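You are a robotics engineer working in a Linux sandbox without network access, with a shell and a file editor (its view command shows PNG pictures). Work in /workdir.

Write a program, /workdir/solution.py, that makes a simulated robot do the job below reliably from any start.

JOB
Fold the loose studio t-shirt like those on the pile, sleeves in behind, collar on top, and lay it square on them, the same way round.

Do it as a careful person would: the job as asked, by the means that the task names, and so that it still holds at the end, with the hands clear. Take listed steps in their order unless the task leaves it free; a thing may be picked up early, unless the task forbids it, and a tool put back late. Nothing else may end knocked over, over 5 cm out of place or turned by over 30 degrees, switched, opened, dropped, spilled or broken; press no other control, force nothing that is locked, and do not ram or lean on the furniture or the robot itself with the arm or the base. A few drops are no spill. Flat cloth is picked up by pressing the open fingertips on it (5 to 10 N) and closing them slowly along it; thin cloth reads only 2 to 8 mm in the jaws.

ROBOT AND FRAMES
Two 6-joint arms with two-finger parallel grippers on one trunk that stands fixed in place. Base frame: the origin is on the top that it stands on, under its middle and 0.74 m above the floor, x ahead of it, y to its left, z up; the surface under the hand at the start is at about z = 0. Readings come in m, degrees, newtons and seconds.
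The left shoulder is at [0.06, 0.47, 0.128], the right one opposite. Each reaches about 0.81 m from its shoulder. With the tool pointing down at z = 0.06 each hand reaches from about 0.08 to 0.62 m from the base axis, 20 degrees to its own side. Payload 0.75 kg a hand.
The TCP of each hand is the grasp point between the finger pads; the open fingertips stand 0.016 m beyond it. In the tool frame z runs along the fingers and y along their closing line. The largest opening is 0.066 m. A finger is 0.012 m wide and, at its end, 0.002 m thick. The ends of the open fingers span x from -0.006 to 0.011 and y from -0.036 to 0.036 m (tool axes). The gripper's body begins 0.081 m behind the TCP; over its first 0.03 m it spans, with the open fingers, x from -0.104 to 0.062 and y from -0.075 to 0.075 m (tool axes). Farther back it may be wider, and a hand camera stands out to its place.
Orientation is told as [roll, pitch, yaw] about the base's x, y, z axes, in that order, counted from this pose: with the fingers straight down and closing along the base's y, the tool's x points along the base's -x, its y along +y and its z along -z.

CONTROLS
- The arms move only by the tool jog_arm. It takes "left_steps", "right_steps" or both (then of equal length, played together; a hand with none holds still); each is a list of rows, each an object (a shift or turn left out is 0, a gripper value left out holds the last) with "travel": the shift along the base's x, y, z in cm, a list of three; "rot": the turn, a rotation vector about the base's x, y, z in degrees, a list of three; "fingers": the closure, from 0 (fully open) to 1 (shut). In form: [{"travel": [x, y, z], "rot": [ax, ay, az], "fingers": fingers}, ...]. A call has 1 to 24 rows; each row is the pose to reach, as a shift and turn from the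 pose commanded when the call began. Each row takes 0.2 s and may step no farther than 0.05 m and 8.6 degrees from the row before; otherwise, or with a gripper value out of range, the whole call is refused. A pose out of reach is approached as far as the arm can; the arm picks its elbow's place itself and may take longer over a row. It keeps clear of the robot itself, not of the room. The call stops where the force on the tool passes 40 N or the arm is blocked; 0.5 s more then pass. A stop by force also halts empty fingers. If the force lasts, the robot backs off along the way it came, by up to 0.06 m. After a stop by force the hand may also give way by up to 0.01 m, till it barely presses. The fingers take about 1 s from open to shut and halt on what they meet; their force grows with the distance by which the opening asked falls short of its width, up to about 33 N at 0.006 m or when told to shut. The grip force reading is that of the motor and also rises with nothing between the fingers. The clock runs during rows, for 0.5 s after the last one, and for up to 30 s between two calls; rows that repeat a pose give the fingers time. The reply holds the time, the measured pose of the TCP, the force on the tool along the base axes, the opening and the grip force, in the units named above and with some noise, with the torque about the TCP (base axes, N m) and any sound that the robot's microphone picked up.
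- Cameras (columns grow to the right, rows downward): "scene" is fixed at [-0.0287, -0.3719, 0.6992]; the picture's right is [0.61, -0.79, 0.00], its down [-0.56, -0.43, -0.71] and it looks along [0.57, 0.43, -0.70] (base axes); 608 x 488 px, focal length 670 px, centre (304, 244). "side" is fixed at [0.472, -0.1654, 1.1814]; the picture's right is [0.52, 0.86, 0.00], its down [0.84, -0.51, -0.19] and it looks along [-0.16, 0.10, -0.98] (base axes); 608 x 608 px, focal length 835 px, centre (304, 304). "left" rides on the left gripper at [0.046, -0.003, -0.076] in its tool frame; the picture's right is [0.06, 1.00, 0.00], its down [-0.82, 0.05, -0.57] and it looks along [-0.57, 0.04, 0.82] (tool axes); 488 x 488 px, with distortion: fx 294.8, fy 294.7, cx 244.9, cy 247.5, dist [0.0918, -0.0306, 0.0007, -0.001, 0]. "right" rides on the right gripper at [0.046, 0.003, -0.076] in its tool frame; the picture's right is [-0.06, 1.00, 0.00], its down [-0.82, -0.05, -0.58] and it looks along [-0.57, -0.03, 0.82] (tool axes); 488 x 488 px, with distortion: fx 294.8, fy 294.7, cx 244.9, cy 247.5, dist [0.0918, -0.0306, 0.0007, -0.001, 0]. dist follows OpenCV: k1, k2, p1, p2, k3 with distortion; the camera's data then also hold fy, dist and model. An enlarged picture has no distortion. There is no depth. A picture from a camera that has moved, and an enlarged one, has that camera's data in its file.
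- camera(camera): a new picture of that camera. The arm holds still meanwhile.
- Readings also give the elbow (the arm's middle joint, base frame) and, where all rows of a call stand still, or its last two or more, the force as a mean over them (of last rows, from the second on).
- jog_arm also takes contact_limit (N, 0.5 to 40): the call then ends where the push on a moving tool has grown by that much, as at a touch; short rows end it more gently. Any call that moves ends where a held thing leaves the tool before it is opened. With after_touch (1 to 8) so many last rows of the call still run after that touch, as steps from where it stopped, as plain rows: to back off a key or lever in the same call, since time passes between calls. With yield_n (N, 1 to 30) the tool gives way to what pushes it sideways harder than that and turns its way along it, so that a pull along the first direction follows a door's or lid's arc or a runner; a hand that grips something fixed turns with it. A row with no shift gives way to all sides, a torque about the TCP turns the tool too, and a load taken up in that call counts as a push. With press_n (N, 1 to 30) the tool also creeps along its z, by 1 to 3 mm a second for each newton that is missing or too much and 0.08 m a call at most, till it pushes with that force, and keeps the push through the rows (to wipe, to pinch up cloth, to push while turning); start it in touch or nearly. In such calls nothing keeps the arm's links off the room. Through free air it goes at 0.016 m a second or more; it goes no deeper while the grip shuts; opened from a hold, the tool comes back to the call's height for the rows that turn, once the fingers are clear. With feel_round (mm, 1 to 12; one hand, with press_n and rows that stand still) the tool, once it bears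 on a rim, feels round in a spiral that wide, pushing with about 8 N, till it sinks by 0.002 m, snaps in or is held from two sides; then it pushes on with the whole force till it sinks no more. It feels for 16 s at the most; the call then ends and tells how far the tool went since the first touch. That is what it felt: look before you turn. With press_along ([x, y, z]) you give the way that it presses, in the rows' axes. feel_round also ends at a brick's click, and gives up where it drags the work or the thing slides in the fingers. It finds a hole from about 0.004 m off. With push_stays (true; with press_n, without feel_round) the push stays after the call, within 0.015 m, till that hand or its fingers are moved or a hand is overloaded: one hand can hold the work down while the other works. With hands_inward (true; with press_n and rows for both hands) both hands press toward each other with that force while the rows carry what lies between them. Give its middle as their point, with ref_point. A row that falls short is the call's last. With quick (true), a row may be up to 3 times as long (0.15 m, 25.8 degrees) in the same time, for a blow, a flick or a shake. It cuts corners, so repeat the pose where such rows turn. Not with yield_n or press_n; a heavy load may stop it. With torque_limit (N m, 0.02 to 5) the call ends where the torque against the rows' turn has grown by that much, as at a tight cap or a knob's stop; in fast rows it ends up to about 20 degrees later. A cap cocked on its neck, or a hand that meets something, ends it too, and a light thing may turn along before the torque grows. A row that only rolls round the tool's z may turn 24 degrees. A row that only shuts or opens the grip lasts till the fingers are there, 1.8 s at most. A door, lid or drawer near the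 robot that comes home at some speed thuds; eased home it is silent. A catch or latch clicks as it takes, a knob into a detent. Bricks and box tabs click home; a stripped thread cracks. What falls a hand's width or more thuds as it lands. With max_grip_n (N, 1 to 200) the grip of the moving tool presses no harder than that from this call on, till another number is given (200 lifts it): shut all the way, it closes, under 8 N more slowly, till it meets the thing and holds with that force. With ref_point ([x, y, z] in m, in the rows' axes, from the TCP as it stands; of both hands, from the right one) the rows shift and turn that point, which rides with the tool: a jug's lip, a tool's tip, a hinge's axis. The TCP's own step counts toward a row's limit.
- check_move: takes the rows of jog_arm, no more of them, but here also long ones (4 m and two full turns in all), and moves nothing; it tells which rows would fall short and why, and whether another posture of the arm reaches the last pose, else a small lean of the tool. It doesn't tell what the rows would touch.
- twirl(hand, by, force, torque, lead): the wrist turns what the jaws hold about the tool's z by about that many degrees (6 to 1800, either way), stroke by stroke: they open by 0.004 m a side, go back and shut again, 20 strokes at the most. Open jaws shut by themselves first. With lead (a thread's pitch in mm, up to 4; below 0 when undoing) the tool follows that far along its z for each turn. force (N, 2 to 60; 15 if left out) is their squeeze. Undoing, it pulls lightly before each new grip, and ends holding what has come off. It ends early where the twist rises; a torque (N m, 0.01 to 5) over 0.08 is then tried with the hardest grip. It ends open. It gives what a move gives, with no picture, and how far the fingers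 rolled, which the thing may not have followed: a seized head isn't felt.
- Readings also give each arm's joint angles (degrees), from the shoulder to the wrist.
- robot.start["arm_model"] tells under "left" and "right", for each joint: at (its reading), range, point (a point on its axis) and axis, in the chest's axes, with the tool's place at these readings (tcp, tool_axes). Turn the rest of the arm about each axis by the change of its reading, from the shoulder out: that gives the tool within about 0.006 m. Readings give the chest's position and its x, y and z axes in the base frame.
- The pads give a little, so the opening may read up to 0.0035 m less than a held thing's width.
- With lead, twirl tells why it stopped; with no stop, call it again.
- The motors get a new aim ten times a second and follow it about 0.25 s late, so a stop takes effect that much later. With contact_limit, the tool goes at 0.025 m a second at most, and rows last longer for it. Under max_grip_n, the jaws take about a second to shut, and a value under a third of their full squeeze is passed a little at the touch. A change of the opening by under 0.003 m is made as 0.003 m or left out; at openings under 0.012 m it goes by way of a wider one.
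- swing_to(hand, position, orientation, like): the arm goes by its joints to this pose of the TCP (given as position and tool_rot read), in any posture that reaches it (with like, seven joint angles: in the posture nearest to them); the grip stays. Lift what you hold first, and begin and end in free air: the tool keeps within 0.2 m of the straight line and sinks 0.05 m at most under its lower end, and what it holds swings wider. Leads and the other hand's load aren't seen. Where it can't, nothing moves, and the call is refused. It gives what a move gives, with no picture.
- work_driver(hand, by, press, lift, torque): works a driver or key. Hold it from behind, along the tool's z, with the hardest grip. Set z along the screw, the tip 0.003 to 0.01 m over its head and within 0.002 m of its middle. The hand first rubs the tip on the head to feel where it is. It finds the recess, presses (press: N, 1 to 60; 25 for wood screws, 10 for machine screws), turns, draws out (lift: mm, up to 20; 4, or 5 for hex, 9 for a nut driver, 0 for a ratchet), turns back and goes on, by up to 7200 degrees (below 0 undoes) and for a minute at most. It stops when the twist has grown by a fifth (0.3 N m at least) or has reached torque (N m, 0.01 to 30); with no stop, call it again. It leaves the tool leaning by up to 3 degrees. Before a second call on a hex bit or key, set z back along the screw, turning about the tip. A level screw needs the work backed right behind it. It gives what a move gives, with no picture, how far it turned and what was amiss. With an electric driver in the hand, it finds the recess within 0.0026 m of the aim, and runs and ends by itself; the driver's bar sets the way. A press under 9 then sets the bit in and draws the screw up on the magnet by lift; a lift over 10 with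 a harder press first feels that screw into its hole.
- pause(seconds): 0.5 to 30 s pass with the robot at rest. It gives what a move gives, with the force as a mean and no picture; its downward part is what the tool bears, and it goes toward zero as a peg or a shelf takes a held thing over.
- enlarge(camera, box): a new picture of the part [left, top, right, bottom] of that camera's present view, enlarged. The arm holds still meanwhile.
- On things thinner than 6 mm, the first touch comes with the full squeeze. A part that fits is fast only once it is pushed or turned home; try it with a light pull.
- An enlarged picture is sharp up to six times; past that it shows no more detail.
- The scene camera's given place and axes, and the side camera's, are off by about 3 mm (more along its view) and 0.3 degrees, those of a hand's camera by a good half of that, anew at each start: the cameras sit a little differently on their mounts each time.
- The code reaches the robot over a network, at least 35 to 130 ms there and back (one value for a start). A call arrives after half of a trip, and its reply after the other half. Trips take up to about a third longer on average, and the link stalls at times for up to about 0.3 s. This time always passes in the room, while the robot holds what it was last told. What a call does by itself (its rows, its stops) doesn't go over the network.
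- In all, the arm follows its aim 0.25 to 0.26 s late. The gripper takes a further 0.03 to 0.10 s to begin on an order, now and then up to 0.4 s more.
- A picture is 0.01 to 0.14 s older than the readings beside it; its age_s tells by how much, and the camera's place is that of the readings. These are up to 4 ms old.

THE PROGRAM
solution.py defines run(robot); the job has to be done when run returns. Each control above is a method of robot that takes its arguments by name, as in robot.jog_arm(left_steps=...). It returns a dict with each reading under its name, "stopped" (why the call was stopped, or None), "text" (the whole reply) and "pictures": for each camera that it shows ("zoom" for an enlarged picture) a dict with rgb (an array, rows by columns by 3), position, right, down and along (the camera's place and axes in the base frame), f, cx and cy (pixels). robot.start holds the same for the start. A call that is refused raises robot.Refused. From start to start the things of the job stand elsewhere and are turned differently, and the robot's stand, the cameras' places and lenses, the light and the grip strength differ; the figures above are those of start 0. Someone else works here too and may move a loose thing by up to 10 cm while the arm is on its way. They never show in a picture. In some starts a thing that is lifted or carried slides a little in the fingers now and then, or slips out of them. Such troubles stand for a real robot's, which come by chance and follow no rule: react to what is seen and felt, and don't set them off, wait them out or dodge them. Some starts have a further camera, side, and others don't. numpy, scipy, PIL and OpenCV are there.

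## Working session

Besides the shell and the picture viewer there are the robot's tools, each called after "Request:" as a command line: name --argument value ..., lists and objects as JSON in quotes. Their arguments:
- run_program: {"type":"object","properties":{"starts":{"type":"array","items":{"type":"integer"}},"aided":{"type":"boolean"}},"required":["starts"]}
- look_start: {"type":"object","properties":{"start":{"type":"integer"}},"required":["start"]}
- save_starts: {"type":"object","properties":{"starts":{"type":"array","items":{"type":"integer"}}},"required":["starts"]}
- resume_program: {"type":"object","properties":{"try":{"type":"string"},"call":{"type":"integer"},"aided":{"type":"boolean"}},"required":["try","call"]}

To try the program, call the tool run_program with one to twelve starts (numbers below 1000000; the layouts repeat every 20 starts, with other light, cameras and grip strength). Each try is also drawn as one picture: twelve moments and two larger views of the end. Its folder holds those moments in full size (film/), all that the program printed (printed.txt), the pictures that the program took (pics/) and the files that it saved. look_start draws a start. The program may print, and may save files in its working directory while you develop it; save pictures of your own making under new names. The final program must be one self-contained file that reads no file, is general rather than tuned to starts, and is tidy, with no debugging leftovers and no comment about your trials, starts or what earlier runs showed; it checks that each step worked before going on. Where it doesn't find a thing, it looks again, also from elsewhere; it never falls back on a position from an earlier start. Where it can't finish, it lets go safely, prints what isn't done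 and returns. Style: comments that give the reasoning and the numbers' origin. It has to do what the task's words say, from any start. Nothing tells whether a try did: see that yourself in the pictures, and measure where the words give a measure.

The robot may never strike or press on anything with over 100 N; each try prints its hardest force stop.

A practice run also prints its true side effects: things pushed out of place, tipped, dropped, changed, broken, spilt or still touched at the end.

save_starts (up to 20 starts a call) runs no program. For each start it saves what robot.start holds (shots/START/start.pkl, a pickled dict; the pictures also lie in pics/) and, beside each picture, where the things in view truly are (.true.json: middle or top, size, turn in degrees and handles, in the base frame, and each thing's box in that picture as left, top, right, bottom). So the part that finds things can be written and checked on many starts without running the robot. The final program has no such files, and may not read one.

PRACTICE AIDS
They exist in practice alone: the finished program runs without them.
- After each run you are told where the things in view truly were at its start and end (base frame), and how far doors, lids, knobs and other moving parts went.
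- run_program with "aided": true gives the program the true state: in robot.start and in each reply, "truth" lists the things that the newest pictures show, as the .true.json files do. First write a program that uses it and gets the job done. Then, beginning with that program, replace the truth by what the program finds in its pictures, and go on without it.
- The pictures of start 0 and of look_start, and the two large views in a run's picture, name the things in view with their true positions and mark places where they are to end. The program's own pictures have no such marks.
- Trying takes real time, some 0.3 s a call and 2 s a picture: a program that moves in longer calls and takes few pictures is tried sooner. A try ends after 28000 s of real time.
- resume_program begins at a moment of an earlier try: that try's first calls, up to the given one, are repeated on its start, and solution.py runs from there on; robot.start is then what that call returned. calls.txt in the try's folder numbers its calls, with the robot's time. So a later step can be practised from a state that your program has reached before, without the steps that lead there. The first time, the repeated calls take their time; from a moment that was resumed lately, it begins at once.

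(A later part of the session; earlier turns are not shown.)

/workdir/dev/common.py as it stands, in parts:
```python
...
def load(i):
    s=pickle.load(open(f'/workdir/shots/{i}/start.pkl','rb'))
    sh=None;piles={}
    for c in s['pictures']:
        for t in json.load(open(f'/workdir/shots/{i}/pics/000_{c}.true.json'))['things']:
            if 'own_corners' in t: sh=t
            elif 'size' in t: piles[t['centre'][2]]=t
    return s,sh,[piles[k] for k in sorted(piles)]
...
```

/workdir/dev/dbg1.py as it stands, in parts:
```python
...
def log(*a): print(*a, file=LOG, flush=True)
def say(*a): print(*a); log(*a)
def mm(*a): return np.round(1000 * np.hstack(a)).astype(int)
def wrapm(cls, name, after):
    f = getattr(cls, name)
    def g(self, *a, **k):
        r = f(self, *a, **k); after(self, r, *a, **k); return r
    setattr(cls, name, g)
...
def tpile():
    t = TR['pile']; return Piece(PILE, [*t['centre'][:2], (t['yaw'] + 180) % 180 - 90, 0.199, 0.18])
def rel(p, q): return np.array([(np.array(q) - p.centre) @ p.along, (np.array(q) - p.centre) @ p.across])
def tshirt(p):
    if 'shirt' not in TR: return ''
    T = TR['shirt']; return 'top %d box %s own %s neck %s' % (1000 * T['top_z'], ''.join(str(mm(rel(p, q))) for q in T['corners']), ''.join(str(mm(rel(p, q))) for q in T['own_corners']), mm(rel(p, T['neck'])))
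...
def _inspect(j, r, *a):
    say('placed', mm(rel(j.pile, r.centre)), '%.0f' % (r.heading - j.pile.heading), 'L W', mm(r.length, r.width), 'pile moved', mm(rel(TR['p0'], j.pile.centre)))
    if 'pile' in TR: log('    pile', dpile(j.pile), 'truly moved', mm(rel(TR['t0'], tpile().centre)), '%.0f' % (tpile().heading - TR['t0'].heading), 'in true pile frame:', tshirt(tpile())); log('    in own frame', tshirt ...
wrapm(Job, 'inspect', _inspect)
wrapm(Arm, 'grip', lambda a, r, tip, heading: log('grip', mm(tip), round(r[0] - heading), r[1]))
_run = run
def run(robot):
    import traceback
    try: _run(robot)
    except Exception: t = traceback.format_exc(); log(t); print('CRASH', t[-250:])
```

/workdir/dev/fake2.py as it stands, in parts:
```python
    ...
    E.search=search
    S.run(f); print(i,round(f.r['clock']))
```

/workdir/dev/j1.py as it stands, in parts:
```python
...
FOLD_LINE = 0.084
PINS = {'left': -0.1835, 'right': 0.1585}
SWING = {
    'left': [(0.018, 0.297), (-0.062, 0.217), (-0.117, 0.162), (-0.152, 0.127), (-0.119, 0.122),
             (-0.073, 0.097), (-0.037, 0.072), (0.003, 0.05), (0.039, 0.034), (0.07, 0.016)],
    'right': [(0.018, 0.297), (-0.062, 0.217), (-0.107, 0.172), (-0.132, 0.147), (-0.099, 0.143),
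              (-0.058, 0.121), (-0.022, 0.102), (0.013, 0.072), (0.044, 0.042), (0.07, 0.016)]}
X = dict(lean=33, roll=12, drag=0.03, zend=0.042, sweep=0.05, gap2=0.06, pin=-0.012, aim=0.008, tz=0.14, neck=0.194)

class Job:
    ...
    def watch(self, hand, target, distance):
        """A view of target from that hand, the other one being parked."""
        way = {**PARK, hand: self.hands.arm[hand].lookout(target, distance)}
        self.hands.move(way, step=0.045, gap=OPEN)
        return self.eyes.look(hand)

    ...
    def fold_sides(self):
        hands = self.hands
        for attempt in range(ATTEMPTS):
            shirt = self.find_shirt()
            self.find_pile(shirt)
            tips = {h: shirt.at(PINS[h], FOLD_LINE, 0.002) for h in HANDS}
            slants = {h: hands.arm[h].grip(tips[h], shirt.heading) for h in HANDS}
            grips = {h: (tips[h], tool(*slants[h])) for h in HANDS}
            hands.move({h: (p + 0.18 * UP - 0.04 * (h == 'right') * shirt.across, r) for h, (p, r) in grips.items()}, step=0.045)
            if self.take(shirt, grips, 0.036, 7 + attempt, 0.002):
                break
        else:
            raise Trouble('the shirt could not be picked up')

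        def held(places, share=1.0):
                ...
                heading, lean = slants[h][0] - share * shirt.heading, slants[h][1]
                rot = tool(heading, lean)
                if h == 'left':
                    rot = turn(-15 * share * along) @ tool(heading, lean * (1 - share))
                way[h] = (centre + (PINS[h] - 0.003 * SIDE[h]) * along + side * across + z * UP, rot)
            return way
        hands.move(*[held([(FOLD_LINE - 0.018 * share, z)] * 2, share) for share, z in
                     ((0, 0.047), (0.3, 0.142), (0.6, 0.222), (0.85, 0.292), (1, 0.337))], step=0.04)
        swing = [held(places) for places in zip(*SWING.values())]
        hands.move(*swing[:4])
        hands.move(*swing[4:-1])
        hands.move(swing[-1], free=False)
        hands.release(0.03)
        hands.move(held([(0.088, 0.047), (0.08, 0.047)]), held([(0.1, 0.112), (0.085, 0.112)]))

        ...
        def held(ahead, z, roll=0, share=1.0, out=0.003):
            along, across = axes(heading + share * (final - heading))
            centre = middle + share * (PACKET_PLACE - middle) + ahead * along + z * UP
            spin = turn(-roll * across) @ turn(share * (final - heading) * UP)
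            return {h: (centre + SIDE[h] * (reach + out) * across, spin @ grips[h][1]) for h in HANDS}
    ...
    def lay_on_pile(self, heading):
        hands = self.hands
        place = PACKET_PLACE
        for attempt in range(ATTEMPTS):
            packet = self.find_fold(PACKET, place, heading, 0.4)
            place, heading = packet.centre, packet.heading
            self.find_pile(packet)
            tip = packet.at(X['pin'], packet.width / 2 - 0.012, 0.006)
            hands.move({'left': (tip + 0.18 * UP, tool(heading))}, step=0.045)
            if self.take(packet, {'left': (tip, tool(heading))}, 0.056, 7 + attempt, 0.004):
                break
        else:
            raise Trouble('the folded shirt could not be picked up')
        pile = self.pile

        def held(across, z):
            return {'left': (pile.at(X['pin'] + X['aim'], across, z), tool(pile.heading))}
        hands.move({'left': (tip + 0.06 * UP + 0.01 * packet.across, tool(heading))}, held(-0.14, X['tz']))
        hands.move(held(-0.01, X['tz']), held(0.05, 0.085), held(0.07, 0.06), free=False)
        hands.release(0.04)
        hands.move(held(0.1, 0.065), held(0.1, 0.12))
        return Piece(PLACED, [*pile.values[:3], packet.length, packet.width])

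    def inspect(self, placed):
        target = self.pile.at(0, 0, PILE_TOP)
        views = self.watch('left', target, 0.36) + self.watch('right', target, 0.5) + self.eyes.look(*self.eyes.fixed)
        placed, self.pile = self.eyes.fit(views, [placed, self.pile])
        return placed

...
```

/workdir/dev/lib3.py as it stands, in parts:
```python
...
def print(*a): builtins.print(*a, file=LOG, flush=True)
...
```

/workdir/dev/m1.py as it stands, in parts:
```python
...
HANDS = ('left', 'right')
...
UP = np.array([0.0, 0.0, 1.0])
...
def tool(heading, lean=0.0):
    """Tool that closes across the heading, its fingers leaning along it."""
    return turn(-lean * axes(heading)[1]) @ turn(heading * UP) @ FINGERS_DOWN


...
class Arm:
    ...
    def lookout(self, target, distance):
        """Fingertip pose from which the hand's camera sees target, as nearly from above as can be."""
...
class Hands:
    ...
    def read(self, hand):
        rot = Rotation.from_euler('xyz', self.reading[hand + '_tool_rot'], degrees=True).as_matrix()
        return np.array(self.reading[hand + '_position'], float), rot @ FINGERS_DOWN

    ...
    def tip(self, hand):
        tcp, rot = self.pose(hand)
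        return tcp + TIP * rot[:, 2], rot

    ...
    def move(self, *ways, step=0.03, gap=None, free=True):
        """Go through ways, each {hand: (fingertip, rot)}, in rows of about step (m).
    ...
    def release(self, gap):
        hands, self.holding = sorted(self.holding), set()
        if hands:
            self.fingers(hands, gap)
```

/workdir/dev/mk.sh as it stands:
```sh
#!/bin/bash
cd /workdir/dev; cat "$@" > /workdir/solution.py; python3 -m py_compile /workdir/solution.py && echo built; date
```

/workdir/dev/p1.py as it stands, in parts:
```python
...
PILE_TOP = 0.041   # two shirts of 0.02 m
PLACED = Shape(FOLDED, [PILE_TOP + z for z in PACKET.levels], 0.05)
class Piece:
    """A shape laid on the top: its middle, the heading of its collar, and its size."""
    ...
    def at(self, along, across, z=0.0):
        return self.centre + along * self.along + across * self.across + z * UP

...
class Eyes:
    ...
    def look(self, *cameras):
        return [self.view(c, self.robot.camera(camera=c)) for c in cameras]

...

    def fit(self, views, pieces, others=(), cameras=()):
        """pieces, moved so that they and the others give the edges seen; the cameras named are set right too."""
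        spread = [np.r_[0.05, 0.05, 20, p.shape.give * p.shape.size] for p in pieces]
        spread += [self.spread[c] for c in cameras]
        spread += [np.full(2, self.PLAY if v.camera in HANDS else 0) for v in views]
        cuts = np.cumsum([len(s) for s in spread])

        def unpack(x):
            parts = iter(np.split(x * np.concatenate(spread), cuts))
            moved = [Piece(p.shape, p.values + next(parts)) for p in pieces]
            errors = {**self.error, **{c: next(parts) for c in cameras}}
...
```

```bash
cd /workdir && for d in runs/014_*; do echo "== $d"; cat $d/printed.txt | cut -c1-230; done; tail -50 runs/014_start13/solution.py | cut -c1-250
```

```text
== runs/014_start1
g0.11
strip W 0.161 L 0.378 top 0.022 0.0048 0.0051
NOTE 54.4 None ['right hand out of reach, approached as far as the arm can: row 7 (row 7: joint 6 at its end (1 is at the shoulder); short by 0.003 m and 1.0 degrees
NOTE 57.2 None ['right hand out of reach, approached as far as the arm can: row 1 (row 1: joint 6 at its end (1 is at the shoulder); short by 0.027 m and 4.0 degrees
packet W 0.188 L 0.140 top 0.085 mid 0.025 0.0077 0.0066
placed W 0.188 L 0.142 top 0.114 du -0.006 dv -0.005 dth 1 pile moved 0.000 0.0075
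patted W 0.189 L 0.139 top 0.094 du -0.006 dv -0.007 dth 2 pile moved 0.000 0.0075
== runs/014_start11
g0.11
strip W 0.176 L 0.383 top 0.021 0.0035 0.0038
NOTE 53.3 None ['left hand out of reach, approached as far as the arm can: row 6 (row 6: joint 6 at its end (1 is at the shoulder); short by 0.033 m and 6.0 degrees)
NOTE 55.2 None ['left hand out of reach, approached as far as the arm can: row 1 (row 1: joint 6 at its end (1 is at the shoulder); short by 0.021 m and 4.0 degrees)
packet W 0.196 L 0.152 top 0.095 mid 0.027 0.0074 0.0066
placed W 0.240 L 0.211 top 0.086 du 0.005 dv -0.055 dth -36 pile moved 0.004 0.0066
patted W 0.241 L 0.210 top 0.083 du 0.005 dv -0.056 dth -35 pile moved 0.004 0.0066
== runs/014_start12
g0.125
strip W 0.173 L 0.381 top 0.022 0.0036 0.0046
NOTE 54.8 None ['left hand out of reach, approached as far as the arm can: row 6 (row 6: joint 6 at its end (1 is at the shoulder); short by 0.033 m and 6.0 degrees)
NOTE 56.7 None ['left hand out of reach, approached as far as the arm can: row 1 (row 1: joint 6 at its end (1 is at the shoulder); short by 0.022 m and 4.0 degrees)
packet W 0.203 L 0.143 top 0.069 mid 0.022 0.0062 0.0068
placed W 0.274 L 0.120 top 0.096 du -0.016 dv -0.042 dth -22 pile moved 0.007 0.0062
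patted W 0.275 L 0.115 top 0.085 du -0.016 dv -0.044 dth -21 pile moved 0.007 0.0062
== runs/014_start13
d0.11
strip W 0.164 L 0.392 top 0.026 0.004 0.004
packet W 0.172 L 0.185 top 0.052 mid 0.017 0.0076 0.0054
placed W 0.186 L 0.176 top 0.080 du -0.009 dv -0.029 dth 2 pile moved 0.024 0.008
patted W 0.183 L 0.174 top 0.074 du -0.010 dv -0.030 dth 6 pile moved 0.024 0.008
== runs/014_start15
g0.125
strip W 0.158 L 0.383 top 0.021 0.0044 0.0048
NOTE 56.0 None ['right hand out of reach, approached as far as the arm can: row 7 (row 7: joint 6 at its end (1 is at the shoulder); short by 0.003 m and 1.0 degrees
NOTE 58.6 None ['right hand out of reach, approached as far as the arm can: row 1 (row 1: joint 6 at its end (1 is at the shoulder); short by 0.028 m and 4.0 degrees
packet W 0.175 L 0.162 top 0.062 mid 0.021 0.0066 0.0077
placed W 0.170 L 0.169 top 0.110 du -0.007 dv 0.013 dth 4 pile moved 0.000 0.0077
patted W 0.173 L 0.174 top 0.097 du -0.009 dv 0.011 dth 4 pile moved 0.000 0.0077
== runs/014_start16
h0.11
strip W 0.163 L 0.383 top 0.023 0.0036 0.0048
NOTE 45.4 stopped in row 4 (right hand): the held thing left the tool; the commanded pose is now the measured one []
NOTE 57.7 None ['left hand out of reach, approached as far as the arm can: row 7 (row 7: joint 6 at its end (1 is at the shoulder); short by 0.019 m and 3.0 degrees)
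NOTE 60.9 None ['left hand out of reach, approached as far as the arm can: row 1 (row 1: joint 6 at its end (1 is at the shoulder); short by 0.022 m and 2.0 degrees)
packet W 0.173 L 0.152 top 0.080 mid 0.024 0.006 0.0067
placed W 0.155 L 0.179 top 0.115 du -0.002 dv 0.010 dth 12 pile moved 0.000 0.0079
patted W 0.177 L 0.187 top 0.101 du -0.017 dv 0.007 dth 10 pile moved 0.000 0.0079
== runs/014_start17
h0.125
strip W 0.170 L 0.393 top 0.026 0.0055 0.0046
NOTE 54.7 None ['right hand out of reach, approached as far as the arm can: row 8 (row 8: joint 6 at its end (1 is at the shoulder); short by 0.012 m and 1.0 degrees
NOTE 58.2 None ['right hand out of reach, approached as far as the arm can: row 1 (row 1: joint 6 at its end (1 is at the shoulder); short by 0.019 m and 1.0 degrees
packet W 0.166 L 0.209 top 0.059 mid 0.017 0.0072 0.0079
placed W 0.173 L 0.179 top 0.097 du -0.007 dv 0.008 dth 3 pile moved 0.000 0.0084
patted W 0.170 L 0.191 top 0.079 du -0.012 dv 0.010 dth 5 pile moved 0.000 0.0084
== runs/014_start19
h0.11
strip W 0.157 L 0.377 top 0.021 0.0034 0.0029
NOTE 45.4 None ['left hand out of reach, approached as far as the arm can: row 7 (row 7: joint 6 at its end (1 is at the shoulder); short by 0.007 m and 1.0 degrees)
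NOTE 47.6 None ['left hand out of reach, approached as far as the arm can: row 1 (row 1: joint 6 at its end (1 is at the shoulder); short by 0.013 m and 1.0 degrees)
packet W 0.185 L 0.190 top 0.072 mid 0.019 0.0074 0.0063
placed W 0.191 L 0.202 top 0.092 du 0.001 dv -0.019 dth 20 pile moved 0.017 0.0058
patted W 0.189 L 0.209 top 0.077 du -0.000 dv -0.018 dth 20 pile moved 0.017 0.0058
== runs/014_start2
d0.125
strip W 0.162 L 0.383 top 0.020 0.0045 0.0045
packet W 0.178 L 0.188 top 0.055 mid 0.015 0.0073 0.0065
placed W 0.196 L 0.174 top 0.087 du -0.009 dv -0.003 dth 8 pile moved 0.000 0.0077
patted W 0.195 L 0.175 top 0.075 du -0.010 dv -0.004 dth 9 pile moved 0.000 0.0077
== runs/014_start4
g0.125
strip W 0.165 L 0.391 top 0.027 0.005 0.0029
NOTE 63.1 None ['left hand out of reach, approached as far as the arm can: row 6 (row 6: joint 6 at its end (1 is at the shoulder); short by 0.032 m and 6.0 degrees)
NOTE 65.3 None ['left hand out of reach, approached as far as the arm can: row 1 (row 1: joint 6 at its end (1 is at the shoulder); short by 0.022 m and 4.0 degrees)
packet W 0.171 L 0.110 top 0.104 mid 0.028 0.0076 0.0072
placed W 0.234 L 0.167 top 0.088 du 0.013 dv -0.046 dth -29 pile moved 0.000 0.004
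patted W 0.234 L 0.167 top 0.080 du 0.013 dv -0.046 dth -29 pile moved 0.000 0.004
== runs/014_start6
h0.125
strip W 0.155 L 0.383 top 0.024 0.0048 0.0027
NOTE 54.4 None ['left hand out of reach, approached as far as the arm can: row 8 (row 8: joint 6 at its end (1 is at the shoulder); short by 0.025 m and 3.0 degrees)
NOTE 56.2 None ['left hand out of reach, approached as far as the arm can: row 1 (row 1: joint 6 at its end (1 is at the shoulder); short by 0.02 m and 1.0 degrees)'
packet W 0.182 L 0.202 top 0.063 mid 0.017 0.0082 0.0068
NOTE 85.7 None ["left hand out of reach, approached as far as the arm can: row 1 (row 1: the arm would meet the robot's body; short by 0.009 m and 2.0 degrees)"]
placed W 0.196 L 0.193 top 0.081 du -0.002 dv -0.020 dth 9 pile moved 0.020 0.0071
patted W 0.188 L 0.197 top 0.078 du -0.002 dv -0.018 dth 10 pile moved 0.020 0.0071
== runs/014_start8
d0.11
strip W 0.156 L 0.395 top 0.023 0.0048 0.0048
NOTE 43.4 stopped in row 4 (left hand): the held thing left the tool; the commanded pose is now the measured one []
packet W 0.161 L 0.205 top 0.050 mid 0.016 0.0074 0.0064
placed W 0.190 L 0.189 top 0.087 du -0.011 dv -0.008 dth 5 pile moved 0.008 0.0064
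patted W 0.184 L 0.184 top 0.077 du -0.009 dv -0.010 dth 1 pile moved 0.008 0.0064
    """centre, heading, length, width of the truth box, heading nearest th"""
    c = np.array(T['corners']); c[:, 2] = 0; a = heading_of(c[1] - c[0]); a = th + (a - th + 45) % 90 - 45
    u, v = axes(a)
    return c.mean(0), a, np.ptp(c @ u), np.ptp(c @ v)

def pat1(b, h, c, th, z0, spots, z=0.012):
    u, v = axes(th); R = grip_pose(b, h, c + z0 * UP, th)[1]
    W = []
    for lon, lat in spots:
        p = c + lon * u + lat * v + z0 * UP
        W += [{h: (p + dz * UP, R)} for dz in (0.06, z, z, 0.06)]
    b.move(W[0], step=0.045, gap=0.05); b.move(*W[1:], step=0.025)
def run(robot):
    b = Hands(robot)
    T = shirt_truth(robot.start); k = layout(T)
    V = {'g': dict(zend=0.045, roll=40, sweep=0.03, flip=18), 'h': dict(zend=0.045, roll=25, sweep=0.04, flip=18, drag=0.02), 'd': dict(zend=0.045, sweep=0.055, flip=18)}
    var, tz = {1: ('g', 0.11), 19: ('h', 0.11), 13: ('d', 0.11), 11: ('g', 0.11), 16: ('h', 0.11), 8: ('d', 0.11),
           15: ('g', 0.125), 17: ('h', 0.125), 2: ('d', 0.125), 4: ('g', 0.125), 6: ('h', 0.125), 12: ('g', 0.125)}[k]
    say(var + str(tz))
    o, yaw = shirt_frame(T)
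    C = np.array([0.33, -0.075, 0]); th = 0
    shift = lambda P: [(l - 0.032 * np.clip((9 - i) / 5.5, 0, 1), z) for i, (l, z) in enumerate(P)]
    w1 = sides(b, o, yaw, C, th, vline=0.084, hem=shift(HEM_PATH), sh=shift(SH_PATH), roll=15)
    b.move({'left': PARK['left']}, step=0.045, gap=OPEN)
    r = overhead(b, 'right', C, 0.48); T = rep(r, C, th, 'strip')
    pt = (pile_truth(r) or pile_truth(robot.start))[-1]; P = xy(pt['centre']); pth = (pt['yaw'] + 90 + 90) % 180 - 90
    c, th, L, W = box_frame(T, th); u, v = axes(th); N = xy(T['neck'])
    say('strip W %.3f L %.3f top %.3f' % (W, L, T['top_z']), *w1.values())
    b.move({'right': (np.array([0.3, -0.3, 0.2]), tool(0))}, step=0.045)
    M = c + ((N - c) @ u - 0.194) * u
    D = np.array([0.32, -0.05, 0]); th2 = np.clip(pth, -10, 20)
    w2 = half(b, M, th, min(W / 2, 0.088) - 0.021, D, th2, **V[var])
    b.move({'left': PARK['left'], 'right': PARK['right']}, step=0.045, gap=OPEN)
    T = rep(overhead(b, 'right', D), D, th2, 'packet')
    c, th, L, W = box_frame(T, th2); u, v = axes(th)
    say('packet W %.3f L %.3f top %.3f mid %.3f' % (W, L, T['top_z'], T['centre'][2]), *w2.values())
    h = 'left'; pu, pv = axes(pth)
    b.move({'right': (np.array([0.36, -0.25, 0.2]), tool(85, 45))}, step=0.045)
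    G = (c + (W / 2 - 0.012) * v + 0.006 * UP, tool(th)); w = b.pinch({h: G}, 0.056)
    R = turn((pth - th) * UP) @ G[1]
    b.move({h: (G[0] + 0.06 * UP + 0.01 * v, G[1])}, {h: (P - 0.14 * pv + tz * UP, R)})
    robot.camera(camera='right')
    b.move({h: (P - 0.01 * pv + tz * UP, R)}, {h: (P + 0.05 * pv + 0.085 * UP, R)}, {h: (P + 0.07 * pv + 0.06 * UP, R)}, free=False)
    b.fingers([h], 0.04)
    b.move({h: (P + 0.1 * pv + 0.065 * UP, R)}, {h: (P + 0.1 * pv + 0.12 * UP, R)})
    for tag in ('placed', 'patted'):
        r = overhead(b, 'left', P + 0.04 * UP, 0.36); T = rep(r, P, pth, tag)
        c, th, L, W = box_frame(T, pth); pt = pile_truth(r)[-1]; P1 = xy(pt['centre'])
        say(tag + ' W %.3f L %.3f top %.3f du %.3f dv %.3f dth %.0f pile moved %.3f' % (W, L, T['top_z'], (c - P1) @ pu, (c - P1) @ pv, th - pth, np.linalg.norm(P1 - P)), w[h])
        if tag == 'placed': pat1(b, h, c, th, 0.041, [(0.04, 0.04), (-0.01, 0.04), (-0.06, 0.04), (-0.06, -0.04), (-0.01, -0.04), (0.04, -0.04)])
```

```bash
cd /workdir/dev && ls ../runs | sed 's/_start.*//' | uniq -c | tr '\n' ' '; for f in e9.py e10.py e11.py e12.py; do echo "=== $f"; grep -n -i "var\b\|V = \|variant" $f | cut -c1-260 | head -12; done
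```

```text
      1 002       1 003       2 004       1 005       1 006       8 007      12 008      12 009       8 010      12 011      12 012      12 013      12 014      10 015       1 017 === e9.py
4:    var, vline = {1: ('H', 0.082), 19: ('H', 0.082), 13: ('H', 0.088), 11: ('H', 0.088), 16: ('H', 0.082), 8: ('H', 0.076),
6:    say(var, vline)
12:    o, th = flap2(b, T, vline); u, v = dirs(th)
16:    u = unit(N - hem); th = np.degrees(np.arctan2(u[1], u[0])); u, v = dirs(th)
17:    if var == 'H':
=== e10.py
8:    C = np.array([0.32, -0.09, 0]); th = 0; u, v = dirs(th)
13:    u = unit(N - hem); th = np.degrees(np.arctan2(u[1], u[0])); u, v = dirs(th)
=== e11.py
15:    c, th, L, W = box_frame(T, th); u, v = axes(th); N = xy(T['neck'])
23:    c, th, L, W = box_frame(T, th2); u, v = axes(th)
25:    h = 'left'; pu, pv = axes(pth)
=== e12.py
4:    V = {'a': dict(zend=0.05), 'b': dict(zend=0.05, roll=25), 'c': dict(zend=0.035, roll=25, drag=0.03, sweep=0.02), 'd': dict(zend=0.045, sweep=0.045),
6:    var, tow = {1: ('a', 'u'), 19: ('b', 'u'), 13: ('c', 'u'), 11: ('d', 'u'), 16: ('e', 'u'), 8: ('f', 'u'),
8:    say(var + tow)
16:    c, th, L, W = box_frame(T, th); u, v = axes(th); N = xy(T['neck'])
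21:    w2 = half(b, M, th, min(W / 2, 0.088) - 0.021, D, th2, **V[var])
24:    c, th, L, W = box_frame(T, th2); u, v = axes(th)
30:    c, th, L, W = box_frame(T, th2); u, v = axes(th)
32:    h = 'left'; pu, pv = axes(pth)
```

```bash
cd /workdir/dev && sed -n 24,50p e12.py | cut -c1-260; echo; sed -n 22,40p e11.py | cut -c1-260; for d in ../runs/012_* ../runs/013_*; do echo -n "$(basename $d): "; grep -v NOTE $d/printed.txt | grep -v '^strip' | tr '\n' '|' | cut -c1-250; echo; done
```

```text
    c, th, L, W = box_frame(T, th2); u, v = axes(th)
    say('packet W %.3f L %.3f top %.3f mid %.3f' % (W, L, T['top_z'], T['centre'][2]), *w2.values())
    b.move({'right': (np.array([0.3, -0.3, 0.2]), tool(60))}, step=0.045)
    pat(b, c, th, L)
    b.move({'left': PARK['left']}, step=0.045, gap=OPEN)
    T = rep(overhead(b, 'right', D), D, th2, 'packet')
    c, th, L, W = box_frame(T, th2); u, v = axes(th)
    say('patted W %.3f L %.3f top %.3f mid %.3f' % (W, L, T['top_z'], T['centre'][2]))
    h = 'left'; pu, pv = axes(pth)
    b.move({'right': (np.array([0.36, -0.25, 0.2]), tool(85, 45))}, step=0.045)
    if tow[0] == 'u':
        G = (c + (W / 2 - 0.022) * v + 0.006 * UP, tool(th - 90, 8)); w = b.pinch({h: G}, 0.05)
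    else:
        G = (c + (W / 2 - 0.01) * v + 0.006 * UP, tool(th)); w = b.pinch({h: G}, 0.056)
    R = turn((pth - th) * UP) @ G[1]
    b.move({h: (G[0] + 0.04 * UP + 0.02 * v, G[1])}, {h: (P - 0.12 * pv + 0.095 * UP, R)})
    robot.camera(camera='right')
    b.move({h: (P + 0.09 * UP, R)}, {h: (P + 0.05 * pv + 0.08 * UP, R)}, {h: (P + 0.065 * pv + 0.062 * UP, R)}, free=False)
    b.fingers([h], 0.04)
    b.move({h: (P + 0.08 * pv + 0.12 * UP, R)})
    r = overhead(b, 'left', P + 0.04 * UP, 0.36); T = rep(r, P, pth, 'placed')
    c, th, L, W = box_frame(T, pth); pt = pile_truth(r)[-1]
    say('placed W %.3f L %.3f top %.3f du %.3f dv %.3f dth %.0f pile moved %.3f' % (W, L, T['top_z'], (c - P) @ pu, (c - P) @ pv, th - pth, np.linalg.norm(xy(pt['centre']) - P)), w[h])

    T = rep(overhead(b, 'right', D), D, th2, 'packet')
    c, th, L, W = box_frame(T, th2); u, v = axes(th)
    say('packet W %.3f L %.3f top %.3f' % (W, L, T['top_z']), *w2.values())
    h = 'left'; pu, pv = axes(pth)
    b.move({'right': (np.array([0.33, -0.12, 0.25]), tool(70, 35))}, step=0.045)
    if tow[0] == 'u':
        G = (c + (W / 2 - 0.022) * v + 0.006 * UP, tool(th - 90, 8)); w = b.pinch({h: G}, OPEN)
    else:
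        G = (c + (W / 2 - 0.018) * v + 0.006 * UP, tool(th)); w = b.pinch({h: G}, OPEN)
    R = turn((pth - th) * UP) @ G[1]
    if tow[1] == 'F':
        b.move({h: (G[0] + 0.06 * UP - 0.005 * v, G[1])}, {h: (G[0] + 0.15 * UP - 0.05 * v, G[1])}, {h: (G[0] + 0.24 * UP - 0.07 * v, G[1])})
        b.move({h: (P - 0.14 * pv + 0.24 * UP, R)})
        robot.camera(camera='right')
        b.move({h: (P - 0.09 * pv + 0.195 * UP, R)}, {h: (P - 0.02 * pv + 0.16 * UP, R)})
        robot.camera(camera='right')
        b.move({h: (P + 0.035 * pv + 0.11 * UP, R)}, {h: (P + 0.07 * pv + 0.062 * UP, R)}, free=False)
    else:
        b.move({h: (G[0] + 0.05 * UP + 0.02 * v, G[1])}, {h: (P - 0.12 * pv + 0.105 * UP, R)})
012_start1: H25uF|packet W 0.354 L 0.145 top 0.043 0.004 0.004|placed W 0.354 L 0.145 top 0.043 du 0.102 dv -0.249 dth 5 pile moved 0.024 0.0|

012_start11: H0uF|packet W 0.166 L 0.205 top 0.051 0.0045 0.0067|placed W 0.186 L 0.158 top 0.095 du -0.002 dv 0.003 dth 35 pile moved 0.000 0.0114|

012_start12: H25vP|packet W 0.186 L 0.186 top 0.044 0.007 0.0062|placed W 0.207 L 0.187 top 0.084 du -0.002 dv 0.012 dth 17 pile moved 0.000 0.007|

012_start13: H25vF|packet W 0.329 L 0.144 top 0.038 0.0034 0.0036|placed W 0.336 L 0.126 top 0.075 du 0.011 dv -0.076 dth 9 pile moved 0.002 0.0048|

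012_start15: S25uF|packet W 0.182 L 0.182 top 0.052 0.0068 0.0068|placed W 0.256 L 0.139 top 0.096 du 0.014 dv -0.018 dth 28 pile moved 0.000 0.0114|

012_start16: H0uP|packet W 0.160 L 0.186 top 0.049 0.0072 0.0065|placed W 0.163 L 0.188 top 0.093 du 0.002 dv 0.020 dth -11 pile moved 0.000 0.0118|

012_start17: S25vP|packet W 0.152 L 0.182 top 0.057 0.0065 0.0077|placed W 0.153 L 0.183 top 0.099 du -0.003 dv 0.031 dth 6 pile moved 0.000 0.0077|

012_start19: H25uP|packet W 0.354 L 0.159 top 0.050 0.0041 0.0038|placed W 0.336 L 0.150 top 0.093 du -0.019 dv -0.105 dth -20 pile moved 0.000 0.0077|

012_start2: S25vF|packet W 0.164 L 0.185 top 0.054 0.0073 0.0063|placed W 0.271 L 0.190 top 0.099 du -0.020 dv -0.044 dth 2 pile moved 0.000 0.007|

012_start4: H25uF|packet W 0.338 L 0.164 top 0.050 0.0047 0.0043|placed W 0.338 L 0.130 top 0.085 du -0.008 dv -0.091 dth 6 pile moved 0.002 0.0032|

012_start6: H25vF|packet W 0.180 L 0.175 top 0.046 0.0071 0.0071|placed W 0.276 L 0.167 top 0.090 du 0.000 dv -0.043 dth 11 pile moved 0.000 0.0078|

012_start8: H0vF|packet W 0.165 L 0.201 top 0.045 0.0048 0.007|placed W 0.312 L 0.160 top 0.085 du -0.021 dv -0.041 dth 6 pile moved 0.000 0.0064|

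013_start1: au|packet W 0.169 L 0.183 top 0.051 mid 0.020 0.007 0.0073|patted W 0.179 L 0.186 top 0.038 mid 0.015|placed W 0.169 L 0.217 top 0.083 du 0.027 dv -0.061 dth 35 pile moved 0.016 0.0077|

013_start11: du|packet W 0.163 L 0.189 top 0.058 mid 0.020 0.0075 0.0061|patted W 0.162 L 0.197 top 0.040 mid 0.016|placed W 0.296 L 0.085 top 0.101 du -0.041 dv -0.045 dth -28 pile moved 0.026 0.0075|

013_start12: fv|packet W 0.182 L 0.180 top 0.063 mid 0.019 0.0048 0.0076|patted W 0.212 L 0.192 top 0.036 mid 0.012|placed W 0.202 L 0.201 top 0.079 du 0.005 dv -0.024 dth 9 pile moved 0.032 0.0046|

013_start13: cu|packet W 0.170 L 0.194 top 0.051 mid 0.020 0.0066 0.006|patted W 0.170 L 0.192 top 0.043 mid 0.015|placed W 0.161 L 0.160 top 0.091 du -0.008 dv -0.024 dth -12 pile moved 0.029 0.0084|

013_start15: av|packet W 0.157 L 0.207 top 0.061 mid 0.020 0.0068 0.0064|patted W 0.171 L 0.197 top 0.049 mid 0.015|placed W 0.170 L 0.188 top 0.084 du -0.006 dv -0.005 dth 4 pile moved 0.030 0.0048|

013_start16: eu|packet W 0.156 L 0.233 top 0.060 mid 0.016 0.0072 0.0062|patted W 0.176 L 0.216 top 0.037 mid 0.013|placed W 0.140 L 0.226 top 0.092 du 0.008 dv -0.040 dth -40 pile moved 0.029 0.0086|

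013_start17: bv|packet W 0.146 L 0.193 top 0.079 mid 0.023 0.0074 0.007|patted W 0.147 L 0.200 top 0.048 mid 0.016|placed W 0.157 L 0.184 top 0.096 du -0.005 dv 0.010 dth 4 pile moved 0.007 0.0077|

013_start19: bu|packet W 0.202 L 0.152 top 0.061 mid 0.019 0.0068 0.0065|patted W 0.203 L 0.163 top 0.045 mid 0.014|placed W 0.194 L 0.180 top 0.092 du -0.003 dv -0.021 dth -40 pile moved 0.000 0.0103|

013_start2: cv|packet W 0.185 L 0.194 top 0.050 mid 0.014 0.0073 0.0077|patted W 0.185 L 0.200 top 0.038 mid 0.011|placed W 0.194 L 0.195 top 0.078 du -0.002 dv -0.006 dth -0 pile moved 0.017 0.0065|

013_start4: dv|packet W 0.175 L 0.168 top 0.054 mid 0.018 0.0076 0.0061|patted W 0.174 L 0.177 top 0.037 mid 0.014|placed W 0.180 L 0.183 top 0.085 du -0.003 dv 0.001 dth 7 pile moved 0.023 0.0065|

013_start6: ev|packet W 0.198 L 0.181 top 0.051 mid 0.015 0.0061 0.0065|patted W 0.205 L 0.184 top 0.040 mid 0.012|placed W 0.200 L 0.178 top 0.083 du -0.001 dv -0.014 dth 3 pile moved 0.021 0.0071|

013_start8: fu|packet W 0.185 L 0.191 top 0.049 mid 0.017 0.007 0.0077|patted W 0.196 L 0.195 top 0.032 mid 0.013|placed W 0.196 L 0.192 top 0.098 du 0.007 dv -0.048 dth -33 pile moved 0.012 0.007|
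```

```bash
cd /workdir/dev && python3 cmp.py 012 2,6,8,12,16,17 0.2 right:-3:R right:-2:R right:-1:R left:-1:R; sed -n 40,46p e11.py | cut -c1-220
```

```text
        b.move({h: (G[0] + 0.05 * UP + 0.02 * v, G[1])}, {h: (P - 0.12 * pv + 0.105 * UP, R)})
        robot.camera(camera='right')
        b.move({h: (P + 0.1 * UP, R)})
        robot.camera(camera='right')
        b.move({h: (P + 0.055 * pv + 0.085 * UP, R)}, {h: (P + 0.075 * pv + 0.062 * UP, R)}, free=False)
    robot.camera(camera='right')
    b.fingers([h], 0.04)
```

View /workdir/view/m.png

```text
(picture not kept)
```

```bash
cd /workdir/dev && python3 - <<'E'
import re
s=open('p1.py').read()
s=s.replace('''    def fit(self, views, pieces, others=(), cameras=()):
        """pieces, moved so that they and the others give the edges seen; the cameras named are set right too."""
        spread = [np.r_[0.05, 0.05, 20, p.shape.give * p.shape.size] for p in pieces]''','''    def fit(self, views, pieces, others=(), cameras=(), doubt=(0.05, 0.05, 20)):
        """pieces, moved so that they and the others give the edges seen; the cameras named are set right too.

        doubt is how far off the pieces' x, y and heading may be.
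        """
        spread = [np.r_[doubt, p.shape.give * p.shape.size] for p in pieces]''')
open('p1.py','w').write(s)
s=open('j1.py').read()
s=s.replace('''        views = self.watch('left', target, 0.36) + self.watch('right', target, 0.5) + self.eyes.look(*self.eyes.fixed)
        placed, self.pile = self.eyes.fit(views, [placed, self.pile])''','''        views = self.watch('left', target, 0.43) + self.watch('right', target, 0.5) + self.eyes.look(*self.eyes.fixed)
        placed, self.pile = self.eyes.fit(views, [placed, self.pile], doubt=(0.004, 0.004, 1.5))''')
s=s.replace('''            tips = {h: shirt.at(PINS[h], FOLD_LINE, 0.002) for h in HANDS}''','''            tips = {h: shirt.at(PINS[h], FOLD_LINE - X['narrow'] / 2, 0.002) for h in HANDS}''')
s=s.replace('''        swing = [held(places) for places in zip(*SWING.values())]''','''        n = X['narrow']
        less = [(0, 0), (0, 0), (-0.5, 0.5), (-1, 1), (-1, 1), (-0.6, 0.8), (-0.3, 0.6), (0, 0.4), (0.3, 0.2), (0.5, 0)]
        swing = [held(np.array(places) + n * np.array(d) * [1, -1] * [1 if k < 4 else 1, 1] - [n * 0.9 * (k / 9) ** 2 * 1.0, 0])
                 for k, (places, d) in enumerate(zip(zip(*SWING.values()), less))]''')
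s=s.replace("tz=0.14, neck=0.194)","tz=0.14, neck=0.188, narrow=0.0)")
open('j1.py','w').write(s)
import numpy as np
SW=[(0.018, 0.297), (-0.062, 0.217), (-0.117, 0.162), (-0.152, 0.127), (-0.119, 0.122),(-0.073, 0.097), (-0.037, 0.072), (0.003, 0.05), (0.039, 0.034), (0.07, 0.016)]
less = [(0, 0), (0, 0), (-0.5, 0.5), (-1, 1), (-1, 1), (-0.6, 0.8), (-0.3, 0.6), (0, 0.4), (0.3, 0.2), (0.5, 0)]
for k,(p,d) in enumerate(zip(SW,less)): print(p, np.round(np.array(p)+0.01*np.array(d)*[1,-1]-[0.01*0.9*(k/9)**2,0],4))
E
python3 - <<'E'
import sys; sys.path.insert(0,'/workdir/dev')
from common import *
print([tuple(np.round(load(i)[1]['centre'][:2],3).tolist()) for i in range(20)])
E
```

```text
(0.018, 0.297) [0.018 0.297]
(-0.062, 0.217) [-0.0621  0.217 ]
(-0.117, 0.162) [-0.1224  0.157 ]
(-0.152, 0.127) [-0.163  0.117]
(-0.119, 0.122) [-0.1308  0.112 ]
(-0.073, 0.097) [-0.0818  0.089 ]
(-0.037, 0.072) [-0.044  0.066]
(0.003, 0.05) [-0.0024  0.046 ]
(0.039, 0.034) [0.0349 0.032 ]
(0.07, 0.016) [0.066 0.016]
[(0.431, -0.164), (0.427, -0.1), (0.302, -0.11), (0.431, -0.099), (0.379, -0.144), (0.42, -0.084), (0.32, -0.099), (0.412, -0.194), (0.369, -0.095), (0.426, -0.149), (0.42, -0.146), (0.427, -0.15), (0.37, -0.194), (0.398, -0.153), (0.392, -0.082), (0.349, -0.095), (0.35, -0.132), (0.423, -0.089), (0.457, -0.147), (0.433, -0.141)]
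```

```bash
cd /workdir/dev && python3 - <<'E'
s=open('j1.py').read()
a=s.index("        less = [(0, 0)"); b=s.index("        hands.move(*swing[:4])")
s=s[:a]+'''        less = [(0, 0), (0, 0), (0.5, 0.5), (1, 1), (1.15, 0.85), (1.35, 0.65), (1.5, 0.5), (1.7, 0.3), (1.85, 0.15), (2, 0)]
        swing = [held(np.array(places) - n * np.array(d) + [1.5 * n, 0]) for places, d in zip(zip(*SWING.values()), less)]
'''+s[b:]
a=s.index("        hands.move({'left': (tip + 0.06 * UP + 0.01 * packet.across"); b=s.index("        return Piece(PLACED")
s=s[:a]+'''        end = packet.width / 2 - 0.02
        hands.move({'left': (tip + 0.06 * UP + 0.01 * packet.across, tool(heading))}, held(-0.14, X['tz']))
        hands.move({'right': hands.arm['right'].lookout(pile.at(0, -0.06, PILE_TOP), 0.5)}, step=0.045)
        self.probe()
        for part in X['path']:
            hands.move(*[held(end + v, z) for v, z in part], free=False)
            self.probe()
        hands.release(0.04)
        hands.move(held(end + 0.02, 0.07), held(end + 0.02, 0.12))
'''+s[b:]
s=s.replace('''    def inspect(self''','''    def probe(self):
        return self.eyes.look('right', 'left')

    def inspect(self''')
open('j1.py','w').write(s)
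s=open('dbg1.py').read()
s=s.replace("_run = run\n",'''def _probe(j, r):
    if 'pile' in TR:
        m = mm(rel(TR['t0'], tpile().centre)); TR.setdefault('moves', []).append(m[1])
        log('probe hand', mm(rel(TR['t0'], j.hands.tip('left')[0]), j.hands.tip('left')[0][2]), 'pile moved', m, '%.0f' % (tpile().heading - TR['t0'].heading), tshirt(tpile()))
wrapm(Job, 'probe', _probe)
LAY = np.array([(0.431, -0.164), (0.427, -0.1), (0.302, -0.11), (0.431, -0.099), (0.379, -0.144), (0.42, -0.084), (0.32, -0.099), (0.412, -0.194), (0.369, -0.095), (0.426, -0.149), (0.42, -0.146), (0.427, -0.15), (0.37, -0.194), (0.398, -0.153), (0.392, -0.082), (0.349, -0.095), (0.35, -0.132), (0.423, -0.089), (0.457, -0.147), (0.433, -0.141)])
def layout(robot):
    T = [t for t in robot.start.get('truth', []) if 'own_corners' in t]
    return int(np.argmin(np.linalg.norm(LAY - T[0]['centre'][:2], axis=1))) if T else -1
def vary(k): pass
_run = run
''')
s=s.replace("    try: _run(robot)","    try: vary(layout(robot)); _run(robot)")
s=s.replace('''    say('placed', mm''','''    if 'pile' in TR:
        T = TR['shirt']; c = np.array([rel(tpile(), q) for q in T['corners']])
        say('true', ''.join(str(mm(q)) for q in c), 'neck', mm(rel(tpile(), T['neck'])), 'top', mm(T['top_z']), 'pile', np.array(TR.get('moves', [])))
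    log('placed', mm''')
open('dbg1.py','w').write(s)
E
cat > x1.py <<'E'

def vary(k):
    P = {'A': dict(tz=0.105, path=[[(-0.11, 0.10)], [(-0.07, 0.10)], [(-0.02, 0.085)], [(0, 0.06)]]),
         'B': dict(tz=0.105, path=[[(-0.11, 0.125)], [(-0.075, 0.15)], [(-0.045, 0.165)], [(-0.018, 0.125), (-0.002, 0.08), (0, 0.06)]]),
         'C': dict(tz=0.11, path=[[(-0.11, 0.12)], [(-0.07, 0.13)], [(-0.03, 0.135)], [(-0.005, 0.09), (0, 0.06)]])}
    p, n = {3: ('A', 0), 5: ('B', 0), 7: ('C', 0), 9: ('A', 0.01), 10: ('B', 0.01), 14: ('C', 0.01),
            18: ('A', 0), 0: ('B', 0), 6: ('C', 0), 15: ('A', 0.01), 2: ('B', 0.01), 4: ('C', 0.01)}.get(k, ('A', 0))
    X.update(P[p], narrow=n); say(p, n)
E
./mk.sh m1.py p1.py j1.py dbg1.py x1.py && sed -i 's/^    S.run(f); print/    S.vary=(lambda v:(lambda k:v(int(i))))(getattr(S,"vary0",None) or S.__dict__.setdefault("vary0",S.vary)) if hasattr(S,"vary") else None\n    S.run(f); print/' fake2.py && OMP_NUM_THREADS=1 python3 fake2.py 3 5 7 9 10 14 18 0 6 15 2 4
```

```text
built
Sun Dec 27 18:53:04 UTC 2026
   3 joint left 60 [0.22 0.29 0.18] [ 51. -22. 121.  -3.  80.  45.]
   3 elbow left 60 [0.034 0.538 0.425]
   3 joint left 70 [0.154 0.223 0.301] [ 79. -19.  97. -14. 100.  68.]
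   3 joint left 80 [0.154 0.223 0.297] [ 79. -19.  98. -14.  99.  68.]
3 89
   5 joint left 60 [0.192 0.314 0.175] [ 52. -23. 123.  -2.  88.  58.]
   5 elbow left 60 [0.023 0.539 0.424]
   5 joint left 70 [0.114 0.231 0.298] [ 93. -21. 100. -19. 103.  86.]
   5 joint left 80 [0.137 0.225 0.239] [ 85. -20. 109. -16.  92.  93.]
5 90
   7 trunk left 10 [ 0.155 -0.014  0.325]
   7 trunk left 20 [ 0.147 -0.02   0.33 ]
7 90
9 90
   10 joint left 70 [0.151 0.297 0.174] [ 65. -19. 122.  -2.  93.  94.]
   10 joint left 80 [0.166 0.237 0.216] [ 75. -20. 114. -13.  87.  99.]
   10 elbow left 80 [0.053 0.53  0.428]
10 92
   14 joint left 60 [0.139 0.292 0.174] [ 68. -22. 123.  -2.  91.  71.]
   14 elbow left 60 [0.045 0.54  0.425]
   14 joint left 70 [0.033 0.24  0.307] [114. -20.  98. -22. 109. 102.]
   14 elbow left 70 [0.075 0.534 0.427]
   14 joint left 80 [0.114 0.215 0.216] [ 87. -19. 113. -12.  86.  90.]
   14 elbow left 80 [0.075 0.536 0.426]
14 89
   18 joint left 60 [0.22  0.279 0.211] [ 53. -21. 115.  -4.  86.  55.]
18 88
   0 trunk left 10 [ 0.158 -0.014  0.325]
   0 trunk left 20 [ 0.151 -0.032  0.057]
   0 joint left 70 [0.2   0.294 0.176] [ 54. -24. 123.  -3.  82.  40.]
   0 elbow left 70 [0.025 0.544 0.423]
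   0 joint left 80 [0.09  0.229 0.292] [ 99. -21. 101. -20. 102.  90.]
0 91
   6 joint left 0 [0.122 0.231 0.309] [ 80. -19.  94.  -5. 105. 108.]
   6 trunk left 0 [0.06 0.15 0.27]
   6 joint left 40 [0.156 0.23  0.277] [ 75. -20. 101.  -9.  97.  66.]
   6 joint left 70 [0.108 0.348 0.137] [ 69. -24. 135.  -0.  93.  75.]
   6 elbow left 70 [0.036 0.533 0.426]
   6 joint left 80 [0.113 0.266 0.151] [108. -23. 136. -35.  82. 119.]
   6 elbow left 80 [0.097 0.536 0.424]
6 92
   15 joint left 70 [0.298 0.336 0.252] [ 35. -19. 106.  -7.  89.  44.]
15 94
   2 joint left 70 [0.285 0.372 0.171] [ 26. -24. 124.  -4.  74.  17.]
   2 elbow left 70 [-0.004  0.537  0.42 ]
   2 joint left 80 [0.215 0.253 0.234] [ 65. -19. 110. -15.  88.  74.]
2 93
   4 joint left 70 [0.127 0.218 0.31 ] [ 82. -20.  95.  -9. 101.  56.]
   4 joint left 80 [0.09  0.212 0.314] [ 92. -19.  94. -11. 102.  70.]
4 89
```

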